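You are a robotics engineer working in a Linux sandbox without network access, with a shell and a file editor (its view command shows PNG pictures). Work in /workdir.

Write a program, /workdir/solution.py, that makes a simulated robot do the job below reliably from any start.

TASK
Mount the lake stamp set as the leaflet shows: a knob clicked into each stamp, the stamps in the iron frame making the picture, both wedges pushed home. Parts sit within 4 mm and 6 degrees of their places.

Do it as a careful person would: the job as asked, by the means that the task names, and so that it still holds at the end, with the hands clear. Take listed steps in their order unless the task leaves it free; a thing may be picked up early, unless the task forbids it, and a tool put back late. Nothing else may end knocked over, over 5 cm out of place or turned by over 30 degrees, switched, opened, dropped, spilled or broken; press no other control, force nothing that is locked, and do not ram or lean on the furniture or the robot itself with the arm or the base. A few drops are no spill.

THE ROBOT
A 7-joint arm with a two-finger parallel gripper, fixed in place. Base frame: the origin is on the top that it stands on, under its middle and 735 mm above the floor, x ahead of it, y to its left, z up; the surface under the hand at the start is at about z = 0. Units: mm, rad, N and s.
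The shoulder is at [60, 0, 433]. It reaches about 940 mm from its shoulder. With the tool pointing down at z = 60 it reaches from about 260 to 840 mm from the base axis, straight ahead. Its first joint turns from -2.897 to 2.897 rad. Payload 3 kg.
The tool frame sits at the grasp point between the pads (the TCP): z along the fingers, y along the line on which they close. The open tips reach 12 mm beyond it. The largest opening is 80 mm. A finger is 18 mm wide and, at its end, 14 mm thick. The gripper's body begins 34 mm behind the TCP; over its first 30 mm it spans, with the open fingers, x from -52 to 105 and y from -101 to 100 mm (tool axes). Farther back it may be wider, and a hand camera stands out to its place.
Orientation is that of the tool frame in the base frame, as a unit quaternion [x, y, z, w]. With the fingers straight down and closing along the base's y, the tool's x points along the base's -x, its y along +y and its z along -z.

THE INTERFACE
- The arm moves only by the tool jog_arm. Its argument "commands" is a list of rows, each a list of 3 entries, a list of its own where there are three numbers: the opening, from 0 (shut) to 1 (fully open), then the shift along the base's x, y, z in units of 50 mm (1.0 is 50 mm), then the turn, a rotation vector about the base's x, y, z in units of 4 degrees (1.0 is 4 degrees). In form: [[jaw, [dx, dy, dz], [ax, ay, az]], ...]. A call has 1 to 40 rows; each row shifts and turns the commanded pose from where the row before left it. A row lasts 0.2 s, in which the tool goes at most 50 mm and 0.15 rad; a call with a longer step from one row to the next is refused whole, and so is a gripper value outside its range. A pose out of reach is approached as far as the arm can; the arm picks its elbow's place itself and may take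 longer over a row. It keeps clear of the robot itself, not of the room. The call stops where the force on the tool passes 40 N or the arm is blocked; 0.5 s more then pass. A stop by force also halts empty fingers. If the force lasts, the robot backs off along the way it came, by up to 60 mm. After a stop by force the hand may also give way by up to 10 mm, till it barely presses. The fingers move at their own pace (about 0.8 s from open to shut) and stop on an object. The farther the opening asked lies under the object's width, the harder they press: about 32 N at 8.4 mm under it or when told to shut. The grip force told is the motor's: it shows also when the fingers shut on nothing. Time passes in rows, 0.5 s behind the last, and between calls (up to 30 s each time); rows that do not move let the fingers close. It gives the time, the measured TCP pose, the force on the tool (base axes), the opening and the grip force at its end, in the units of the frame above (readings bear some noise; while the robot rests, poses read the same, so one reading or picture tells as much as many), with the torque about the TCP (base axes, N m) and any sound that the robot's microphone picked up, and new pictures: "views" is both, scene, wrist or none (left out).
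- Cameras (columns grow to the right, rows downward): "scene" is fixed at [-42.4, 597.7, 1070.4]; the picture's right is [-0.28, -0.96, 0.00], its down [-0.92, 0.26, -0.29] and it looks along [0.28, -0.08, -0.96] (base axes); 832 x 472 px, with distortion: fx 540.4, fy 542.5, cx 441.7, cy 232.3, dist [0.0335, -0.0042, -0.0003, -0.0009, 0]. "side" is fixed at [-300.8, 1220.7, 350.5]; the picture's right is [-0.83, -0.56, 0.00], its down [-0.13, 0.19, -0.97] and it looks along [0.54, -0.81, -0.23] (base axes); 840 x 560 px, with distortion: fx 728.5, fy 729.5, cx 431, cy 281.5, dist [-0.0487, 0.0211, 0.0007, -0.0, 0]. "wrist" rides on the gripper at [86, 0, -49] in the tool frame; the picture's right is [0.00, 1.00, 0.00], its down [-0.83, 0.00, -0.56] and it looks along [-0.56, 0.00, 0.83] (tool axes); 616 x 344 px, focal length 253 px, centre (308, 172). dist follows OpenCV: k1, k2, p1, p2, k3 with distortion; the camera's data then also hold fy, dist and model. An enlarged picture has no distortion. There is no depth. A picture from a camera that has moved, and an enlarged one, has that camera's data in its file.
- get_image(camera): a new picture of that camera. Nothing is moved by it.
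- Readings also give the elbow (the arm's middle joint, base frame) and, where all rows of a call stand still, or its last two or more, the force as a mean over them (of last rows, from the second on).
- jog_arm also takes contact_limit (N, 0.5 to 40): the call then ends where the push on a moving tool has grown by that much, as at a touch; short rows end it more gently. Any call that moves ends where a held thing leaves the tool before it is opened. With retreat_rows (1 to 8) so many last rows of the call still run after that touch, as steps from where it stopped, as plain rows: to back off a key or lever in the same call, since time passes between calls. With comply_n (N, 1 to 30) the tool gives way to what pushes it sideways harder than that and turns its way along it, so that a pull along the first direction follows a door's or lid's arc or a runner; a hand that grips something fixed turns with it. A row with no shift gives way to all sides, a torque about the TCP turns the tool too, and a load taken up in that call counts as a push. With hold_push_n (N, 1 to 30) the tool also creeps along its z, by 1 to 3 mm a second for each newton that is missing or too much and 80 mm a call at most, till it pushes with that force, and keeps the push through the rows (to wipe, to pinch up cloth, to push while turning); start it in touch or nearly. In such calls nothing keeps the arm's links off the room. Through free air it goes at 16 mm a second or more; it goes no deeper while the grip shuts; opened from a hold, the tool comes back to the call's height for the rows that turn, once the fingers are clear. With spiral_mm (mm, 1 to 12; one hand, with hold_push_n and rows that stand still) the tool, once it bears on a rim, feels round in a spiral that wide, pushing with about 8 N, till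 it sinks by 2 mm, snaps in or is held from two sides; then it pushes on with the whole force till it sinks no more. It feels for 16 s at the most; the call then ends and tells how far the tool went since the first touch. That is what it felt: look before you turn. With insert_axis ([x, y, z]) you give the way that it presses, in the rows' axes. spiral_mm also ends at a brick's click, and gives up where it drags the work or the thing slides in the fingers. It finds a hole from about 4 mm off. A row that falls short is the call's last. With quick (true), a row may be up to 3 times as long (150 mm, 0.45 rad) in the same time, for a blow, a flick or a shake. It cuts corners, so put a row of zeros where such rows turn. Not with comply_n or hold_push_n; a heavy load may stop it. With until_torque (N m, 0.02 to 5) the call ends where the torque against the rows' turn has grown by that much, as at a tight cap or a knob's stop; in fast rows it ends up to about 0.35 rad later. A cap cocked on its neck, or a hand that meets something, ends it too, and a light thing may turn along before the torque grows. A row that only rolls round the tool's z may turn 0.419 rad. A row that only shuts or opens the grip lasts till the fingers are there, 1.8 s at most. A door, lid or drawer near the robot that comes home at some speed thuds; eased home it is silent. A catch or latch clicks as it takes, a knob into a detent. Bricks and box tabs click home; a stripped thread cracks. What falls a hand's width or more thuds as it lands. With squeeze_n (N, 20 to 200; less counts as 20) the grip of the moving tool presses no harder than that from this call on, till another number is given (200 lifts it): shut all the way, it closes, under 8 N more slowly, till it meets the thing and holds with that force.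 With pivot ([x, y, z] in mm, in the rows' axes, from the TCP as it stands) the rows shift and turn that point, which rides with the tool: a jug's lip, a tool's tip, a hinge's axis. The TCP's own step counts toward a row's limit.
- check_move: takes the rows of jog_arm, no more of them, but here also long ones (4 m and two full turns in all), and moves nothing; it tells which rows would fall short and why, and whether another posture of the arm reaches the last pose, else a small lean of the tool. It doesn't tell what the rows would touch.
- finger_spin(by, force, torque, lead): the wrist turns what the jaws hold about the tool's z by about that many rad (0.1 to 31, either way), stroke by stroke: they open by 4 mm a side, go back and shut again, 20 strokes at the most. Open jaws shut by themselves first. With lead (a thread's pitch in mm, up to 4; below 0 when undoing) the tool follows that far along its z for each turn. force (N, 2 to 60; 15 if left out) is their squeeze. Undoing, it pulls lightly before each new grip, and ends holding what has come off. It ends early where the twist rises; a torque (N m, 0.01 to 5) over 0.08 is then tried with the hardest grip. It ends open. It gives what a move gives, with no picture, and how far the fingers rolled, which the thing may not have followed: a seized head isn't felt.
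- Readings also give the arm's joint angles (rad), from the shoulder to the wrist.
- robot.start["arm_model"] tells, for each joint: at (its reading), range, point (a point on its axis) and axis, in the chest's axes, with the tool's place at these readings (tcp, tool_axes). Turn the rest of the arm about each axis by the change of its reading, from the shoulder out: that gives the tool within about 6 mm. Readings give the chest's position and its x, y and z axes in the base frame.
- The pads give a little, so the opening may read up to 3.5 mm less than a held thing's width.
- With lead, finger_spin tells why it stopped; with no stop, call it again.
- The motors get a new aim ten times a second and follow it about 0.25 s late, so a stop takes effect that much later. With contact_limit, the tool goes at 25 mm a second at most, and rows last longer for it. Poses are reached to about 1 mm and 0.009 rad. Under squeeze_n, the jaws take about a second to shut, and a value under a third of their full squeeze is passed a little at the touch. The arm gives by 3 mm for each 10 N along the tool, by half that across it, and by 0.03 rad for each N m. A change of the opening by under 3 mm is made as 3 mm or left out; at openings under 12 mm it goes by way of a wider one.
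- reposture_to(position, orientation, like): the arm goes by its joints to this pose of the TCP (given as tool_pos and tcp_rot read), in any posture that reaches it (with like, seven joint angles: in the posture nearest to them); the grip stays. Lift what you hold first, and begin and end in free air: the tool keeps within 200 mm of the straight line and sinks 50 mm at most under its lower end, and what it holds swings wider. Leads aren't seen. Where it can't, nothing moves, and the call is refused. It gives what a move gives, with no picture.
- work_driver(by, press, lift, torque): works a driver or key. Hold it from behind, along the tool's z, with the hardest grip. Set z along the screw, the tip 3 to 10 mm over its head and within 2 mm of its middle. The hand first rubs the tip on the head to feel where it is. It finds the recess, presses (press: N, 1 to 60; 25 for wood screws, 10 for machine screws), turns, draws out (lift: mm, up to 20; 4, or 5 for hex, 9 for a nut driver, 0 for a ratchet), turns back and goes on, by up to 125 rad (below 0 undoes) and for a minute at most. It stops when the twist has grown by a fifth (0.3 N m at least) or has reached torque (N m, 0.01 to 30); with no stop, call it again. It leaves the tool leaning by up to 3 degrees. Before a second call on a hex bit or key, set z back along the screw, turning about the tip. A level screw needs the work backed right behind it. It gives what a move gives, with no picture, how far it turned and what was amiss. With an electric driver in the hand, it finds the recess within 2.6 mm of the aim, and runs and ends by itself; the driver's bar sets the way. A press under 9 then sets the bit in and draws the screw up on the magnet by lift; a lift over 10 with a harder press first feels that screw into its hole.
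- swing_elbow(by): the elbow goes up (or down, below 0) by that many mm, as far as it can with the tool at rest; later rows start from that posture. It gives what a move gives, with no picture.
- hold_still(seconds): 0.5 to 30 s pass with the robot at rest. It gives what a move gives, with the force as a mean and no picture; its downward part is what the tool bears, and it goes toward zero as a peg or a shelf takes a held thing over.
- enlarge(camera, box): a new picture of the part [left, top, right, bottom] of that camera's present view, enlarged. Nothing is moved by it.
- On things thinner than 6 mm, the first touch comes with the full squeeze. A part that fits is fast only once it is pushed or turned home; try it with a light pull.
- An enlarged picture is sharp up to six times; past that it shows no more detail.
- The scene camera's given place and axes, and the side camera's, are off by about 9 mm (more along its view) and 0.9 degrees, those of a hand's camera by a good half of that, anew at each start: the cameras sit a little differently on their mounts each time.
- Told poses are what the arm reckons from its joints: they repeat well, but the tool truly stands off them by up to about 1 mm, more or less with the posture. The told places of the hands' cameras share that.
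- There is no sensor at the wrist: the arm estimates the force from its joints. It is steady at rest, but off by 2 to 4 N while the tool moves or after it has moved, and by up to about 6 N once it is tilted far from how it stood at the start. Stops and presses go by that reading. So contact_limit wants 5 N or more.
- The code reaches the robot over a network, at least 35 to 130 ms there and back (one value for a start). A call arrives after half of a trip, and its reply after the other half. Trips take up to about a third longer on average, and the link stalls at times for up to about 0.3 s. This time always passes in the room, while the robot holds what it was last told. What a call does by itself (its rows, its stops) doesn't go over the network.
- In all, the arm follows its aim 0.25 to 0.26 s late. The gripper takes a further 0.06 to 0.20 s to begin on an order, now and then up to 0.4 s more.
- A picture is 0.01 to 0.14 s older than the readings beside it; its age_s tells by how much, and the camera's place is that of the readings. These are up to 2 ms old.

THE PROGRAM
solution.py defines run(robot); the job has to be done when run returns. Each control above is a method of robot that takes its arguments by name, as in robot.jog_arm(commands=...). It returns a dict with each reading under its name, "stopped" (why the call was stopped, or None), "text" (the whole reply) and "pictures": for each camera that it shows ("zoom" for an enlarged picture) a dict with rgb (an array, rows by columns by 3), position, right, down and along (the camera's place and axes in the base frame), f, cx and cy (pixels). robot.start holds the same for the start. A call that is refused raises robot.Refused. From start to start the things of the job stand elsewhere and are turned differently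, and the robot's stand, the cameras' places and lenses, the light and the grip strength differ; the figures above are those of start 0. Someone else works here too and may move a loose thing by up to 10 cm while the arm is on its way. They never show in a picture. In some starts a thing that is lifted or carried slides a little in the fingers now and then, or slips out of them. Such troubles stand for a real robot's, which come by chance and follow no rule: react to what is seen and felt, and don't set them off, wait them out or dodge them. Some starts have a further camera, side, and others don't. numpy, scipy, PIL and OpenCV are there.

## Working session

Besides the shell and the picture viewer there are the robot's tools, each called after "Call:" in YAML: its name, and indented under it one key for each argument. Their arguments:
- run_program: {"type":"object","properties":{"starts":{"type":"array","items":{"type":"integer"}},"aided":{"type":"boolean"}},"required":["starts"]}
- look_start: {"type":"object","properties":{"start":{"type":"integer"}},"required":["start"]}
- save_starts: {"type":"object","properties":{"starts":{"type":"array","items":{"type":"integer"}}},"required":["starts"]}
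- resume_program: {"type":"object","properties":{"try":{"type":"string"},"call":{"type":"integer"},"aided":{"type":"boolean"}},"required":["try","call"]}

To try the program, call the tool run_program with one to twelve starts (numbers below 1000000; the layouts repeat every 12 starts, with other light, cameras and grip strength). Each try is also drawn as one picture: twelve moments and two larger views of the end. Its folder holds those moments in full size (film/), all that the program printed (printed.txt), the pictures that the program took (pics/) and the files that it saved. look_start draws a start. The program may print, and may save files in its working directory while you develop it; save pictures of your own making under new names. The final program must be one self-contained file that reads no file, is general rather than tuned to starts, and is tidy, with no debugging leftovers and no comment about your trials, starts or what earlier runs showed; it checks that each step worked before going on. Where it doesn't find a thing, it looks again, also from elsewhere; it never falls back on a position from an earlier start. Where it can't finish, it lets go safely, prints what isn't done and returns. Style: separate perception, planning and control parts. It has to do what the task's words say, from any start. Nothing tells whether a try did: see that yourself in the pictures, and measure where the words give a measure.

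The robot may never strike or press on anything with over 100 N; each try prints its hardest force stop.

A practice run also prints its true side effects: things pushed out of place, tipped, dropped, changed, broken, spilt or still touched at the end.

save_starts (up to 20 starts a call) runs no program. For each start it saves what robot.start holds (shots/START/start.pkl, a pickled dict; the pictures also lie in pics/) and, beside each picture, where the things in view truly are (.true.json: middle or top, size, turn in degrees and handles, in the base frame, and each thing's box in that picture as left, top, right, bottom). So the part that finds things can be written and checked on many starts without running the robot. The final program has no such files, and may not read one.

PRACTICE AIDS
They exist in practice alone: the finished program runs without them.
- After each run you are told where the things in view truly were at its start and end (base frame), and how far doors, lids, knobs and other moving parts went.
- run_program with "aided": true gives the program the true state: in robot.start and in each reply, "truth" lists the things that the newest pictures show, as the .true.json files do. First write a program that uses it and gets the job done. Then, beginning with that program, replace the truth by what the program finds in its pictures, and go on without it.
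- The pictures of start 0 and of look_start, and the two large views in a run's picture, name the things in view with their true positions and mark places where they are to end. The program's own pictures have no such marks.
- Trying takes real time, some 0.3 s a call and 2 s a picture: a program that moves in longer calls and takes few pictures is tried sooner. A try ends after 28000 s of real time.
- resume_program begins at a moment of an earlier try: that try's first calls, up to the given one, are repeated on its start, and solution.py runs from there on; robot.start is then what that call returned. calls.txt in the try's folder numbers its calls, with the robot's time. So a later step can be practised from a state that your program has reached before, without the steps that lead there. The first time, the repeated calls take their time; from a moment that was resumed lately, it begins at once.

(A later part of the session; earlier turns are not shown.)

Call:
run_program:
  starts: [83,84,85,86,87,88,89,90,91,92,93,94]
  aided: true

```text
start 83: the program ran to its end; ended at 1934 s after 1030 calls; force stops 0; side effects: none; picture: runs/038_start83/film.png
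truly, at the start (base frame, mm): treetop stamp middle [701.0, 327.0, 16.0], turned -156.0 degrees; cloud stamp middle [602.0, 413.0, 15.0], turned 131.0 degrees; bird stamp middle [237.0, -25.0, 16.0], turned 135.0 degrees; trunk stamp middle [378.0, -33.0, 16.0], turned -179.0 degrees; hillside stamp middle [346.0, 187.0, 13.0], turned 60.0 degrees; peak stamp middle [743.0, 221.0, 16.0], turned -25.0 degrees; ripple stamp middle [304.0, -78.0, 16.0], turned 135.0 degrees; shore stamp middle [276.0, 73.0, 16.0], turned 49.0 degrees; bay stamp middle [615.0, 11.0, 16.0], turned 81.0 degrees; short wedge middle [458.0, -154.0, 39.0], turned -135.0 degrees; long wedge middle [433.0, 175.0, 39.0], turned -135.0 degrees; stamp knob middle [636.0, 200.0, 13.0], turned -48.0 degrees; stamp knob middle [719.0, 272.0, 13.0], turned -151.0 degrees; stamp knob middle [761.0, 304.0, 13.0], turned 134.0 degrees; stamp knob middle [687.0, 163.0, 13.0], turned -56.0 degrees; stamp knob middle [543.0, -28.0, 13.0], turned -153.0 degrees
truly, at the end (base frame, mm): treetop stamp middle [588.0, 95.0, 21.0], turned -135.0 degrees; cloud stamp middle [551.0, 58.0, 21.0], turned -135.0 degrees; bird stamp middle [517.0, 25.0, 21.0], turned -135.0 degrees; trunk stamp middle [564.0, 128.0, 21.0], turned -135.0 degrees; hillside stamp middle [520.0, 86.0, 21.0], turned -135.0 degrees; peak stamp middle [482.0, 47.0, 21.0], turned -135.0 degrees; ripple stamp middle [539.0, 159.0, 21.0], turned -135.0 degrees; shore stamp middle [500.0, 119.0, 21.0], turned -135.0 degrees; bay stamp middle [459.0, 78.0, 21.0], turned -135.0 degrees; short wedge middle [468.0, 29.0, 44.0], turned -45.0 degrees; long wedge middle [481.0, 130.0, 44.0], turned -135.0 degrees; stamp knob middle [551.0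, 58.0, 42.0], turned 74.0 degrees; stamp knob middle [520.0, 86.0, 42.0], turned 15.0 degrees; stamp knob middle [564.0, 128.0, 42.0], turned -164.0 degrees; stamp knob middle [517.0, 25.0, 42.0], turned 104.0 degrees; stamp knob middle [482.0, 47.0, 42.0], turned -105.0 degrees
220 cloud stamp: the part has slipped out of the fingers
845 bay knob: the part has slipped out of the fingers
1030 The stamp set is mounted.

start 84: the program ran to its end; ended at 1943 s after 1064 calls; force stops 0; side effects: none; picture: runs/038_start84/film.png
truly, at the start (base frame, mm): treetop stamp middle [364.0, 776.0, 15.0], turned 49.0 degrees; cloud stamp middle [166.0, 756.0, 16.0], turned -41.0 degrees; bird stamp middle [185.0, 150.0, 16.0], turned -180.0 degrees; trunk stamp middle [312.0, 258.0, 16.0], turned -32.0 degrees; hillside stamp middle [112.0, 424.0, 13.0], turned -103.0 degrees; peak stamp middle [264.0, 780.0, 14.0], turned -95.0 degrees; ripple stamp middle [270.0, 160.0, 16.0], turned -180.0 degrees; shore stamp middle [80.0, 325.0, 10.0], turned -97.0 degrees; bay stamp middle [274.0, 712.0, 16.0], turned -104.0 degrees; short wedge middle [433.0, 215.0, 39.0], turned -90.0 degrees; long wedge middle [183.0, 430.0, 39.0], turned -90.0 degrees; stamp knob middle [343.0, 606.0, 13.0], turned -81.0 degrees; stamp knob middle [411.0, 492.0, 13.0], turned 18.0 degrees; stamp knob middle [405.0, 645.0, 13.0], turned -1.0 degrees; stamp knob middle [446.0, 434.0, 13.0], turned -146.0 degrees; stamp knob middle [261.0, 646.0, 13.0], turned -157.0 degrees
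truly, at the end (base frame, mm): treetop stamp middle [350.0, 484.0, 21.0], turned -90.0 degrees; cloud stamp middle [350.0, 431.0, 21.0], turned -90.0 degrees; bird stamp middle [350.0, 382.0, 21.0], turned -90.0 degrees; trunk stamp middle [310.0, 490.0, 21.0], turned -90.0 degrees; hillside stamp middle [309.0, 428.0, 21.0], turned -90.0 degrees; peak stamp middle [309.0, 374.0, 21.0], turned -90.0 degrees; ripple stamp middle [269.0, 494.0, 21.0], turned -90.0 degrees; shore stamp middle [270.0, 438.0, 21.0], turned -90.0 degrees; bay stamp middle [271.0, 379.0, 21.0], turned -90.0 degrees; short wedge middle [310.0, 351.0, 44.0], turned 180.0 degrees; long wedge middle [249.0, 432.0, 44.0], turned -91.0 degrees; stamp knob middle [350.0, 382.0, 42.0], turned -180.0 degrees; stamp knob middle [269.0, 494.0, 42.0], turned 89.0 degrees; stamp knob middle [271.0, 379.0, 42.0], turned -91.0 degrees; stamp knob middle [310.0, 490.0, 42.0], turned -110.0 degrees; stamp knob middle [350.0, 431.0, 42.0], turned 180.0 degrees
1064 The stamp set is mounted.

start 85: the program ran to its end; ended at 1941 s after 1040 calls; force stops 0; side effects: none; picture: runs/038_start85/film.png
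truly, at the start (base frame, mm): treetop stamp middle [430.0, 483.0, 16.0], turned 144.0 degrees; cloud stamp middle [124.0, 682.0, 13.0], turned -172.0 degrees; bird stamp middle [185.0, 150.0, 16.0], turned -180.0 degrees; trunk stamp middle [296.0, 241.0, 16.0], turned 150.0 degrees; hillside stamp middle [136.0, 590.0, 16.0], turned -101.0 degrees; peak stamp middle [325.0, 654.0, 16.0], turned 78.0 degrees; ripple stamp middle [270.0, 160.0, 16.0], turned -180.0 degrees; shore stamp middle [144.0, 272.0, 16.0], turned 93.0 degrees; bay stamp middle [348.0, 573.0, 16.0], turned 29.0 degrees; short wedge middle [433.0, 215.0, 39.0], turned -90.0 degrees; long wedge middle [183.0, 430.0, 39.0], turned -90.0 degrees; stamp knob middle [395.0, 690.0, 13.0], turned -60.0 degrees; stamp knob middle [314.0, 704.0, 13.0], turned -146.0 degrees; stamp knob middle [276.0, 569.0, 13.0], turned 18.0 degrees; stamp knob middle [353.0, 771.0, 12.0], turned 3.0 degrees; stamp knob middle [402.0, 626.0, 13.0], turned 120.0 degrees
truly, at the end (base frame, mm): treetop stamp middle [348.0, 483.0, 21.0], turned -90.0 degrees; cloud stamp middle [349.0, 430.0, 21.0], turned -90.0 degrees; bird stamp middle [349.0, 383.0, 21.0], turned -90.0 degrees; trunk stamp middle [308.0, 489.0, 21.0], turned -89.0 degrees; hillside stamp middle [306.0, 428.0, 21.0], turned -90.0 degrees; peak stamp middle [307.0, 374.0, 21.0], turned -90.0 degrees; ripple stamp middle [269.0, 492.0, 21.0], turned -90.0 degrees; shore stamp middle [268.0, 437.0, 21.0], turned -90.0 degrees; bay stamp middle [268.0, 379.0, 21.0], turned -90.0 degrees; short wedge middle [309.0, 350.0, 44.0], turned 0.0 degrees; long wedge middle [248.0, 432.0, 44.0], turned -90.0 degrees; stamp knob middle [306.0, 428.0,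 42.0], turned -16.0 degrees; stamp knob middle [308.0, 489.0, 42.0], turned 31.0 degrees; stamp knob middle [348.0, 483.0, 42.0], turned 0.0 degrees; stamp knob middle [307.0, 374.0, 42.0], turned -119.0 degrees; stamp knob middle [269.0, 492.0, 42.0], turned -152.0 degrees
652 ripple stamp: the part has slipped out of the fingers
1040 The stamp set is mounted.

start 86: the program ran to its end; ended at 2056 s after 1100 calls; force stops 0; side effects: none; picture: runs/038_start86/film.png
truly, at the start (base frame, mm): treetop stamp middle [333.0, 681.0, 15.0], turned 132.0 degrees; cloud stamp middle [244.0, 600.0, 16.0], turned 6.0 degrees; bird stamp middle [185.0, 50.0, 16.0], turned 180.0 degrees; trunk stamp middle [268.0, 145.0, 16.0], turned -126.0 degrees; hillside stamp middle [119.0, 484.0, 14.0], turned 52.0 degrees; peak stamp middle [339.0, 537.0, 16.0], turned 119.0 degrees; ripple stamp middle [270.0, 60.0, 16.0], turned 180.0 degrees; shore stamp middle [186.0, 200.0, 16.0], turned 173.0 degrees; bay stamp middle [261.0, 529.0, 16.0], turned 15.0 degrees; short wedge middle [433.0, 115.0, 39.0], turned -90.0 degrees; long wedge middle [183.0, 330.0, 39.0], turned -90.0 degrees; stamp knob middle [312.0, 612.0, 13.0], turned 45.0 degrees; stamp knob middle [457.0, 630.0, 13.0], turned 134.0 degrees; stamp knob middle [434.0, 302.0, 13.0], turned 45.0 degrees; stamp knob middle [456.0, 521.0, 13.0], turned 141.0 degrees; stamp knob middle [365.0, 603.0, 13.0], turned 136.0 degrees
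truly, at the end (base frame, mm): treetop stamp middle [349.0, 383.0, 21.0], turned -90.0 degrees; cloud stamp middle [349.0, 331.0, 21.0], turned -90.0 degrees; bird stamp middle [349.0, 282.0, 21.0], turned -90.0 degrees; trunk stamp middle [307.0, 390.0, 21.0], turned -90.0 degrees; hillside stamp middle [308.0, 329.0, 21.0], turned -90.0 degrees; peak stamp middle [308.0, 274.0, 21.0], turned -90.0 degrees; ripple stamp middle [268.0, 393.0, 21.0], turned -90.0 degrees; shore stamp middle [268.0, 337.0, 21.0], turned -90.0 degrees; bay stamp middle [268.0, 279.0, 21.0], turned -90.0 degrees; short wedge middle [310.0, 250.0, 44.0], turned 180.0 degrees; long wedge middle [248.0, 331.0, 44.0], turned -90.0 degrees; stamp knob middle [349.0, 331.0, 42.0], turned -151.0 degrees; stamp knob middle [268.0, 337.0, 42.0], turned -91.0 degrees; stamp knob middle [307.0, 390.0, 42.0], turned -166.0 degrees; stamp knob middle [268.0, 393.0, 42.0], turned -104.0 degrees; stamp knob middle [349.0, 282.0, 42.0], turned -135.0 degrees
280 bird stamp: the arm finds no way there
904 shore knob: the part has slipped out of the fingers
1100 The stamp set is mounted.

start 87: the program ran to its end; ended at 2026 s after 1092 calls; force stops 0; side effects: none; picture: runs/038_start87/film.png
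truly, at the start (base frame, mm): treetop stamp middle [294.0, 716.0, 16.0], turned -8.0 degrees; cloud stamp middle [174.0, 775.0, 15.0], turned -12.0 degrees; bird stamp middle [185.0, 150.0, 16.0], turned -180.0 degrees; trunk stamp middle [270.0, 260.0, 16.0], turned -82.0 degrees; hillside stamp middle [118.0, 453.0, 13.0], turned 83.0 degrees; peak stamp middle [265.0, 615.0, 16.0], turned -176.0 degrees; ripple stamp middle [270.0, 160.0, 16.0], turned -180.0 degrees; shore stamp middle [46.0, 247.0, 10.0], turned 73.0 degrees; bay stamp middle [435.0, 481.0, 16.0], turned -103.0 degrees; short wedge middle [433.0, 215.0, 39.0], turned -90.0 degrees; long wedge middle [183.0, 430.0, 39.0], turned -90.0 degrees; stamp knob middle [456.0, 581.0, 13.0], turned -47.0 degrees; stamp knob middle [361.0, 747.0, 13.0], turned 161.0 degrees; stamp knob middle [342.0, 549.0, 13.0], turned 10.0 degrees; stamp knob middle [401.0, 640.0, 13.0], turned -62.0 degrees; stamp knob middle [342.0, 595.0, 13.0], turned -168.0 degrees
truly, at the end (base frame, mm): treetop stamp middle [348.0, 483.0, 21.0], turned -90.0 degrees; cloud stamp middle [349.0, 431.0, 21.0], turned -90.0 degrees; bird stamp middle [349.0, 382.0, 21.0], turned -90.0 degrees; trunk stamp middle [308.0, 490.0, 21.0], turned -90.0 degrees; hillside stamp middle [307.0, 428.0, 21.0], turned -90.0 degrees; peak stamp middle [307.0, 374.0, 21.0], turned -90.0 degrees; ripple stamp middle [269.0, 493.0, 21.0], turned -90.0 degrees; shore stamp middle [269.0, 437.0, 21.0], turned -90.0 degrees; bay stamp middle [269.0, 379.0, 21.0], turned -90.0 degrees; short wedge middle [310.0, 351.0, 44.0], turned 180.0 degrees; long wedge middle [248.0, 431.0, 44.0], turned -90.0 degrees; stamp knob middle [307.0, 374.0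, 42.0], turned -64.0 degrees; stamp knob middle [348.0, 483.0, 42.0], turned 30.0 degrees; stamp knob middle [308.0, 490.0, 42.0], turned -120.0 degrees; stamp knob middle [269.0, 493.0, 42.0], turned -4.0 degrees; stamp knob middle [307.0, 428.0, 42.0], turned 75.0 degrees
698 ripple stamp: the fingers have missed the ripple stamp
1092 The stamp set is mounted.

start 88: the program ran to its end; ended at 1849 s after 989 calls; force stops 0; side effects: none; picture: runs/038_start88/film.png
truly, at the start (base frame, mm): treetop stamp middle [215.0, 755.0, 16.0], turned -90.0 degrees; cloud stamp middle [69.0, 761.0, 13.0], turned 123.0 degrees; bird stamp middle [152.0, 279.0, 16.0], turned -16.0 degrees; trunk stamp middle [389.0, 147.0, 16.0], turned -103.0 degrees; hillside stamp middle [155.0, 634.0, 16.0], turned -86.0 degrees; peak stamp middle [300.0, 691.0, 16.0], turned 12.0 degrees; ripple stamp middle [220.0, 210.0, 16.0], turned -180.0 degrees; shore stamp middle [71.0, 298.0, 14.0], turned -54.0 degrees; bay stamp middle [275.0, 791.0, 16.0], turned -71.0 degrees; short wedge middle [383.0, 265.0, 39.0], turned -90.0 degrees; long wedge middle [133.0, 480.0, 39.0], turned -90.0 degrees; stamp knob middle [236.0, 692.0, 13.0], turned -100.0 degrees; stamp knob middle [261.0, 597.0, 13.0], turned 18.0 degrees; stamp knob middle [346.0, 752.0, 13.0], turned -85.0 degrees; stamp knob middle [365.0, 532.0, 13.0], turned -68.0 degrees; stamp knob middle [351.0, 708.0, 13.0], turned -49.0 degrees
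truly, at the end (base frame, mm): treetop stamp middle [299.0, 533.0, 21.0], turned -90.0 degrees; cloud stamp middle [298.0, 480.0, 21.0], turned -91.0 degrees; bird stamp middle [299.0, 432.0, 21.0], turned -90.0 degrees; trunk stamp middle [257.0, 541.0, 21.0], turned -90.0 degrees; hillside stamp middle [257.0, 479.0, 21.0], turned -90.0 degrees; peak stamp middle [258.0, 424.0, 21.0], turned -91.0 degrees; ripple stamp middle [219.0, 544.0, 21.0], turned -90.0 degrees; shore stamp middle [218.0, 488.0, 21.0], turned -90.0 degrees; bay stamp middle [218.0, 429.0, 21.0], turned -90.0 degrees; short wedge middle [260.0, 401.0, 44.0], turned 180.0 degrees; long wedge middle [198.0, 482.0, 44.0], turned -90.0 degrees; stamp knob middle [299.0, 432.0, 42.0], turned 120.0 degrees; stamp knob middle [299.0, 533.0, 42.0], turned 91.0 degrees; stamp knob middle [218.0, 429.0, 42.0], turned -31.0 degrees; stamp knob middle [257.0, 541.0, 42.0], turned 106.0 degrees; stamp knob middle [218.0, 488.0, 42.0], turned -120.0 degrees
989 The stamp set is mounted.

start 89: the program ran to its end; ended at 2012 s after 1088 calls; force stops 0; side effects: none; picture: runs/038_start89/film.png
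truly, at the start (base frame, mm): treetop stamp middle [686.0, 311.0, 16.0], turned -135.0 degrees; cloud stamp middle [736.0, 486.0, 10.0], turned 138.0 degrees; bird stamp middle [345.0, -10.0, 16.0], turned -163.0 degrees; trunk stamp middle [369.0, -267.0, 13.0], turned -44.0 degrees; hillside stamp middle [574.0, 262.0, 16.0], turned -128.0 degrees; peak stamp middle [697.0, 138.0, 16.0], turned 121.0 degrees; ripple stamp middle [304.0, -78.0, 16.0], turned 135.0 degrees; shore stamp middle [291.0, 87.0, 16.0], turned -31.0 degrees; bay stamp middle [775.0, 288.0, 16.0], turned -172.0 degrees; short wedge middle [458.0, -154.0, 39.0], turned -135.0 degrees; long wedge middle [433.0, 175.0, 39.0], turned -135.0 degrees; stamp knob middle [650.0, 177.0, 13.0], turned -96.0 degrees; stamp knob middle [723.0, 76.0, 13.0], turned 90.0 degrees; stamp knob middle [614.0, 33.0, 13.0], turned -155.0 degrees; stamp knob middle [640.0, 76.0, 13.0], turned -164.0 degrees; stamp knob middle [560.0, -40.0, 13.0], turned 74.0 degrees
truly, at the end (base frame, mm): treetop stamp middle [589.0, 94.0, 21.0], turned -135.0 degrees; cloud stamp middle [551.0, 57.0, 21.0], turned -135.0 degrees; bird stamp middle [517.0, 23.0, 21.0], turned -135.0 degrees; trunk stamp middle [565.0, 128.0, 21.0], turned -135.0 degrees; hillside stamp middle [521.0, 85.0, 21.0], turned -134.0 degrees; peak stamp middle [482.0, 47.0, 21.0], turned -135.0 degrees; ripple stamp middle [539.0, 158.0, 21.0], turned -135.0 degrees; shore stamp middle [499.0, 118.0, 21.0], turned -135.0 degrees; bay stamp middle [458.0, 78.0, 21.0], turned -135.0 degrees; short wedge middle [467.0, 29.0, 44.0], turned 135.0 degrees; long wedge middle [480.0, 129.0, 44.0], turned -135.0 degrees; stamp knob middle [551.0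, 57.0, 42.0], turned -14.0 degrees; stamp knob middle [499.0, 118.0, 42.0], turned 136.0 degrees; stamp knob middle [589.0, 94.0, 42.0], turned -89.0 degrees; stamp knob middle [565.0, 128.0, 42.0], turned 121.0 degrees; stamp knob middle [517.0, 23.0, 42.0], turned -15.0 degrees
199 treetop stamp: the part has slipped out of the fingers
567 trunk knob: the part has slipped out of the fingers
723 ripple stamp: the ripple stamp is not where it was
957 bay knob: the part has slipped out of the fingers
1088 The stamp set is mounted.

start 90: the program ran to its end; ended at 1815 s after 989 calls; force stops 0; side effects: none; picture: runs/038_start90/film.png
truly, at the start (base frame, mm): treetop stamp middle [742.0, 341.0, 16.0], turned -134.0 degrees; cloud stamp middle [585.0, 356.0, 16.0], turned -64.0 degrees; bird stamp middle [237.0, -25.0, 16.0], turned 135.0 degrees; trunk stamp middle [413.0, -35.0, 16.0], turned 45.0 degrees; hillside stamp middle [349.0, 233.0, 10.0], turned -62.0 degrees; peak stamp middle [778.0, 286.0, 16.0], turned 125.0 degrees; ripple stamp middle [304.0, -78.0, 16.0], turned 135.0 degrees; shore stamp middle [296.0, 57.0, 16.0], turned 172.0 degrees; bay stamp middle [660.0, 185.0, 16.0], turned 151.0 degrees; short wedge middle [458.0, -154.0, 39.0], turned -135.0 degrees; long wedge middle [433.0, 175.0, 39.0], turned -135.0 degrees; stamp knob middle [644.0, 265.0, 13.0], turned 151.0 degrees; stamp knob middle [728.0, 232.0, 13.0], turned -141.0 degrees; stamp knob middle [628.0, 60.0, 13.0], turned 164.0 degrees; stamp knob middle [520.0, -56.0, 13.0], turned -5.0 degrees; stamp knob middle [606.0, -19.0, 13.0], turned -66.0 degrees
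truly, at the end (base frame, mm): treetop stamp middle [588.0, 95.0, 21.0], turned -135.0 degrees; cloud stamp middle [551.0, 59.0, 21.0], turned -135.0 degrees; bird stamp middle [517.0, 23.0, 21.0], turned -135.0 degrees; trunk stamp middle [564.0, 129.0, 21.0], turned -135.0 degrees; hillside stamp middle [520.0, 85.0, 21.0], turned -135.0 degrees; peak stamp middle [482.0, 46.0, 21.0], turned -135.0 degrees; ripple stamp middle [539.0, 159.0, 21.0], turned -135.0 degrees; shore stamp middle [500.0, 119.0, 21.0], turned -135.0 degrees; bay stamp middle [458.0, 78.0, 21.0], turned -135.0 degrees; short wedge middle [466.0, 29.0, 44.0], turned -45.0 degrees; long wedge middle [480.0, 130.0, 44.0], turned -135.0 degrees; stamp knob middle [517.0, 23.0, 42.0], turned 165.0 degrees; stamp knob middle [588.0, 95.0, 42.0], turned -1.0 degrees; stamp knob middle [551.0, 59.0, 42.0], turned 45.0 degrees; stamp knob middle [482.0, 46.0, 42.0], turned -106.0 degrees; stamp knob middle [458.0, 78.0, 42.0], turned -150.0 degrees
441 hillside stamp: the hillside stamp is not where it was
543 trunk knob: the part has slipped out of the fingers
989 The stamp set is mounted.

start 91: the program ran to its end; ended at 1952 s after 1080 calls; force stops 0; side effects: none; picture: runs/038_start91/film.png
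truly, at the start (base frame, mm): treetop stamp middle [265.0, 705.0, 16.0], turned -90.0 degrees; cloud stamp middle [24.0, 724.0, 10.0], turned -156.0 degrees; bird stamp middle [185.0, 150.0, 16.0], turned -180.0 degrees; trunk stamp middle [296.0, 290.0, 16.0], turned -170.0 degrees; hillside stamp middle [52.0, 535.0, 10.0], turned -139.0 degrees; peak stamp middle [336.0, 679.0, 16.0], turned -109.0 degrees; ripple stamp middle [270.0, 160.0, 16.0], turned -180.0 degrees; shore stamp middle [161.0, 294.0, 16.0], turned 29.0 degrees; bay stamp middle [434.0, 499.0, 16.0], turned -97.0 degrees; short wedge middle [433.0, 215.0, 39.0], turned -90.0 degrees; long wedge middle [183.0, 430.0, 39.0], turned -90.0 degrees; stamp knob middle [267.0, 596.0, 13.0], turned -83.0 degrees; stamp knob middle [400.0, 582.0, 13.0], turned -80.0 degrees; stamp knob middle [398.0, 549.0, 14.0], turned 8.0 degrees; stamp knob middle [308.0, 574.0, 13.0], turned -107.0 degrees; stamp knob middle [343.0, 777.0, 11.0], turned 128.0 degrees
truly, at the end (base frame, mm): treetop stamp middle [349.0, 483.0, 21.0], turned -90.0 degrees; cloud stamp middle [349.0, 430.0, 21.0], turned -90.0 degrees; bird stamp middle [348.0, 382.0, 21.0], turned -90.0 degrees; trunk stamp middle [308.0, 489.0, 21.0], turned -91.0 degrees; hillside stamp middle [307.0, 429.0, 21.0], turned -90.0 degrees; peak stamp middle [307.0, 374.0, 21.0], turned -90.0 degrees; ripple stamp middle [268.0, 493.0, 21.0], turned -90.0 degrees; shore stamp middle [268.0, 437.0, 21.0], turned -90.0 degrees; bay stamp middle [268.0, 380.0, 21.0], turned -90.0 degrees; short wedge middle [309.0, 350.0, 44.0], turned 0.0 degrees; long wedge middle [248.0, 432.0, 44.0], turned -90.0 degrees; stamp knob middle [349.0, 430.0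, 42.0], turned -136.0 degrees; stamp knob middle [268.0, 380.0, 42.0], turned 61.0 degrees; stamp knob middle [268.0, 437.0, 42.0], turned -76.0 degrees; stamp knob middle [349.0, 483.0, 42.0], turned -136.0 degrees; stamp knob middle [348.0, 382.0, 42.0], turned -46.0 degrees
401 trunk stamp: the trunk stamp is not where it was
615 peak knob: the knob is not where it was
1080 The stamp set is mounted.

start 92: the program ran to its end; ended at 2084 s after 1091 calls; force stops 0; side effects: none; picture: runs/038_start92/film.png
truly, at the start (base frame, mm): treetop stamp middle [646.0, 253.0, 16.0], turned -18.0 degrees; cloud stamp middle [533.0, 432.0, 10.0], turned -24.0 degrees; bird stamp middle [237.0, -25.0, 16.0], turned 135.0 degrees; trunk stamp middle [375.0, -7.0, 16.0], turned -127.0 degrees; hillside stamp middle [346.0, 267.0, 10.0], turned 176.0 degrees; peak stamp middle [808.0, 275.0, 16.0], turned 38.0 degrees; ripple stamp middle [198.0, 85.0, 10.0], turned -129.0 degrees; shore stamp middle [334.0, 63.0, 16.0], turned -86.0 degrees; bay stamp middle [740.0, 259.0, 16.0], turned -124.0 degrees; short wedge middle [458.0, -154.0, 39.0], turned -135.0 degrees; long wedge middle [433.0, 175.0, 39.0], turned -135.0 degrees; stamp knob middle [705.0, 177.0, 13.0], turned 71.0 degrees; stamp knob middle [662.0, 166.0, 13.0], turned 9.0 degrees; stamp knob middle [534.0, -39.0, 13.0], turned -39.0 degrees; stamp knob middle [580.0, 203.0, 13.0], turned -56.0 degrees; stamp knob middle [850.0, 112.0, 8.0], turned 132.0 degrees
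truly, at the end (base frame, mm): treetop stamp middle [589.0, 95.0, 21.0], turned -135.0 degrees; cloud stamp middle [551.0, 57.0, 21.0], turned -135.0 degrees; bird stamp middle [517.0, 25.0, 21.0], turned -135.0 degrees; trunk stamp middle [563.0, 127.0, 21.0], turned -135.0 degrees; hillside stamp middle [519.0, 85.0, 21.0], turned -135.0 degrees; peak stamp middle [482.0, 47.0, 21.0], turned -135.0 degrees; ripple stamp middle [540.0, 158.0, 21.0], turned -135.0 degrees; shore stamp middle [498.0, 119.0, 21.0], turned -134.0 degrees; bay stamp middle [457.0, 79.0, 21.0], turned -135.0 degrees; short wedge middle [466.0, 29.0, 44.0], turned -45.0 degrees; long wedge middle [479.0, 129.0, 44.0], turned -135.0 degrees; stamp knob middle [551.0, 57.0, 42.0], turned -165.0 degrees; stamp knob middle [517.0, 25.0, 42.0], turned -150.0 degrees; stamp knob middle [498.0, 119.0, 42.0], turned -105.0 degrees; stamp knob middle [589.0, 95.0, 42.0], turned -76.0 degrees; stamp knob middle [457.0, 79.0, 42.0], turned 79.0 degrees
969 long wedge: the part has slipped out of the fingers
1009 long wedge: the part has slipped out of the fingers
1091 The stamp set is mounted.

start 93: the program ran to its end; ended at 2058 s after 1111 calls; force stops 0; side effects: none; picture: runs/038_start93/film.png
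truly, at the start (base frame, mm): treetop stamp middle [215.0, 705.0, 16.0], turned -90.0 degrees; cloud stamp middle [98.0, 735.0, 16.0], turned 87.0 degrees; bird stamp middle [116.0, 232.0, 16.0], turned 4.0 degrees; trunk stamp middle [220.0, 260.0, 16.0], turned -82.0 degrees; hillside stamp middle [38.0, 507.0, 10.0], turned -32.0 degrees; peak stamp middle [331.0, 702.0, 16.0], turned -175.0 degrees; ripple stamp middle [220.0, 160.0, 16.0], turned -180.0 degrees; shore stamp middle [77.0, 323.0, 14.0], turned -74.0 degrees; bay stamp middle [298.0, 611.0, 16.0], turned -38.0 degrees; short wedge middle [383.0, 215.0, 39.0], turned -90.0 degrees; long wedge middle [133.0, 430.0, 39.0], turned -90.0 degrees; stamp knob middle [218.0, 558.0, 13.0], turned -114.0 degrees; stamp knob middle [317.0, 789.0, 8.0], turned 85.0 degrees; stamp knob middle [352.0, 386.0, 13.0], turned -110.0 degrees; stamp knob middle [375.0, 504.0, 13.0], turned -5.0 degrees; stamp knob middle [423.0, 668.0, 11.0], turned -32.0 degrees
truly, at the end (base frame, mm): treetop stamp middle [299.0, 484.0, 21.0], turned -90.0 degrees; cloud stamp middle [299.0, 431.0, 21.0], turned -90.0 degrees; bird stamp middle [299.0, 383.0, 21.0], turned -91.0 degrees; trunk stamp middle [258.0, 491.0, 21.0], turned -90.0 degrees; hillside stamp middle [259.0, 431.0, 21.0], turned -90.0 degrees; peak stamp middle [257.0, 375.0, 21.0], turned -90.0 degrees; ripple stamp middle [219.0, 494.0, 21.0], turned -90.0 degrees; shore stamp middle [218.0, 438.0, 21.0], turned -90.0 degrees; bay stamp middle [218.0, 379.0, 21.0], turned -90.0 degrees; short wedge middle [259.0, 351.0, 44.0], turned -180.0 degrees; long wedge middle [198.0, 432.0, 44.0], turned -90.0 degrees; stamp knob middle [258.0, 491.0, 42.0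], turned -119.0 degrees; stamp knob middle [218.0, 379.0, 42.0], turned 45.0 degrees; stamp knob middle [299.0, 431.0, 42.0], turned -15.0 degrees; stamp knob middle [218.0, 438.0, 42.0], turned -22.0 degrees; stamp knob middle [257.0, 375.0, 42.0], turned -29.0 degrees
465 peak stamp: the part has slipped out of the fingers
492 peak stamp: the fingers have missed the peak stamp
906 shore knob: the part has slipped out of the fingers
1111 The stamp set is mounted.

start 94: the program ran to its end; ended at 1868 s after 1001 calls; force stops 0; side effects: none; picture: runs/038_start94/film.png
truly, at the start (base frame, mm): treetop stamp middle [760.0, 300.0, 16.0], turned -62.0 degrees; cloud stamp middle [656.0, 442.0, 15.0], turned 146.0 degrees; bird stamp middle [237.0, -25.0, 16.0], turned 135.0 degrees; trunk stamp middle [373.0, -23.0, 16.0], turned 72.0 degrees; hillside stamp middle [368.0, 204.0, 14.0], turned -177.0 degrees; peak stamp middle [647.0, 33.0, 16.0], turned 48.0 degrees; ripple stamp middle [304.0, -78.0, 16.0], turned 135.0 degrees; shore stamp middle [258.0, 179.0, 10.0], turned 98.0 degrees; bay stamp middle [624.0, 197.0, 16.0], turned 102.0 degrees; short wedge middle [458.0, -154.0, 39.0], turned -135.0 degrees; long wedge middle [433.0, 175.0, 39.0], turned -135.0 degrees; stamp knob middle [615.0, -6.0, 13.0], turned -50.0 degrees; stamp knob middle [729.0, 177.0, 13.0], turned 95.0 degrees; stamp knob middle [687.0, 207.0, 13.0], turned -168.0 degrees; stamp knob middle [663.0, 130.0, 13.0], turned 41.0 degrees; stamp knob middle [670.0, 290.0, 13.0], turned 95.0 degrees
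truly, at the end (base frame, mm): treetop stamp middle [588.0, 95.0, 21.0], turned -135.0 degrees; cloud stamp middle [550.0, 59.0, 21.0], turned -135.0 degrees; bird stamp middle [517.0, 24.0, 21.0], turned -135.0 degrees; trunk stamp middle [565.0, 129.0, 21.0], turned -135.0 degrees; hillside stamp middle [520.0, 86.0, 21.0], turned -135.0 degrees; peak stamp middle [482.0, 46.0, 21.0], turned -135.0 degrees; ripple stamp middle [539.0, 159.0, 21.0], turned -135.0 degrees; shore stamp middle [500.0, 120.0, 21.0], turned -135.0 degrees; bay stamp middle [458.0, 78.0, 21.0], turned -135.0 degrees; short wedge middle [467.0, 28.0, 44.0], turned 135.0 degrees; long wedge middle [479.0, 128.0, 44.0], turned -135.0 degrees; stamp knob middle [539.0, 159.0, 42.0], turned -61.0 degrees; stamp knob middle [520.0, 86.0, 42.0], turned -150.0 degrees; stamp knob middle [588.0, 95.0, 42.0], turned 1.0 degrees; stamp knob middle [482.0, 46.0, 42.0], turned 18.0 degrees; stamp knob middle [550.0, 59.0, 42.0], turned 60.0 degrees
667 shore stamp: the part has slipped out of the fingers
1001 The stamp set is mounted.
```

```bash
cd /workdir; ls; ls dev; ls src; wc -l src/*; ls runs | tail -15
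```

```text
dev
pics
runs
shots
solution.py
src
start0
_e.py
_t.py
a.png
b.png
build.py
c.png
c1.py
c2.py
cal.pkl
cal.py
cal0.pkl
common.py
d1.py
d2.py
e1.py
e2.py
e3.py
e4.py
e5.py
e6.py
ed.py
embed.py
hook.py
j.py
kfit.py
knobs.pkl
lay.py
lib0.py
m0.png
m1.png
m2.png
meas.py
meas2.py
meas3.py
mk.py
n.sh
pic.npy
plan.py
res.sh
rs.sh
s2.py
scenes.pkl
show.py
show2.py
sol.py
sol_old.py
ss.py
ss1.pkl
ss1.txt
ss2.pkl
ss2.txt
st.py
t.py
t1.txt
t2.py
t2.txt
t3.py
t4.py
t5.py
t6.py
t7.py
t8.py
t8x.py
tpl.py
tpl0.pkl
tpl2.py
w62.py
w62b.py
w62c.py
w62d.py
why.py
why2.py
x0.npy
00_head.py
10_kit.py
12_picture.py
20_view.py
21_frame.py
22_stamps.py
24_outlines.py
30_scene.py
40_arm.py
42_routes.py
44_grasps.py
60_control.py
62_pilot.py
64_eyes.py
66_hand.py
80_job.py
   142 src/00_head.py
   132 src/10_kit.py
    60 src/12_picture.py
   138 src/20_view.py
   188 src/21_frame.py
   139 src/22_stamps.py
   219 src/24_outlines.py
   135 src/30_scene.py
    99 src/40_arm.py
    71 src/42_routes.py
   377 src/44_grasps.py
   101 src/60_control.py
    57 src/62_pilot.py
   216 src/64_eyes.py
   215 src/66_hand.py
   149 src/80_job.py
  2438 total
035_start73
036_start73
037_start80
038_start83
038_start84
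038_start85
038_start86
038_start87
038_start88
038_start89
038_start90
038_start91
038_start92
038_start93
038_start94
```

```bash
cd /workdir; grep -n -i "no way" -B12 -A12 runs/038_start86/notes.txt | cut -c1-220 | head -80; cat runs/038_start86/printed.txt | head -20
```

```text
117- 255  461.0 feel  
118- 257  466.2    feel -> 0.2 f [ 1.5 -1.   1.3] w 34.3
119- 266  477.7   fit best_fit cloud m0.97 at [ 0.3 42.8 19.7] tilt 0.4 moved [-0.5  0.8 -1.3] 0.5 err [-0.9  0.5 -0.8] tt 0 #62
120- 266  477.7   fit settled cloud m0.92 at [ 0.5 43.2 21. ] tilt 0.0 moved [ 0.4 -0.2 -0. ] 0.1 err [-0.5  0.3  0.6] tt 0 #63
121- 266  477.7   accept True cloud m0.92 at [ 0.5 43.2 21. ] tilt 0 err [-0.5  0.3  0.6] tt 0
122- 266  477.7 ===== bird stamp
123- 266  477.7 scene 3
124- 266  477.7 relay bird
125- 266  477.7 grip bird cost 10.2 open 40.0 tilt 36
126- 269  479.6 draw_out
127- 273  481.4 raise_elbow
128- 276  482.5 change_posture 
129: 280  488.1   SETBACK in grip the arm finds no way there
130: 280  488.1   SETBACK in relay the arm finds no way there
131: 280  488.1 PRINT bird stamp: the arm finds no way there
132- 280  488.1 ===== bird stamp
133- 280  488.1 scene 4
134- 280  488.1 review_frame
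135- 287  497.4   follow (array([ 0.4, -0.2,  0. ]), np.float64(0.05))
136- 287  497.4   fit review_frame treetop m0.93 at [-51.8  43.1  21. ] tilt 0.0 moved [ 0.  -0.1 -0. ] 0.2 err [-0.6  0.6  0.6] tt 0 #64
137- 287  497.4   fit review_frame cloud m0.91 at [ 0.6 43.1 21. ] tilt 0.0 moved [-0.  -0.1 -0. ] 0.1 err [-0.5  0.2  0.6] tt 0 #65
138- 287  497.4 scene 5
139- 287  497.4 relay bird
140- 287  497.4 grip bird cost 10.3 open 40.0 tilt 36
141- 291  503.7   fit check bird m0.91 at [ 280.4 -117.5   16. ] tilt 0.0 moved [ 1.4 -0.1 -0. ] 0.2 err [2.  0.3 0.6] tt 0 #66
142- 291  503.7 feel  
143- 293  508.7    feel -> 0.7 f [-0.2  2.4 -1. ] w 40.0
280 bird stamp: the arm finds no way there
904 shore knob: the part has slipped out of the fingers
1100 The stamp set is mounted.
```

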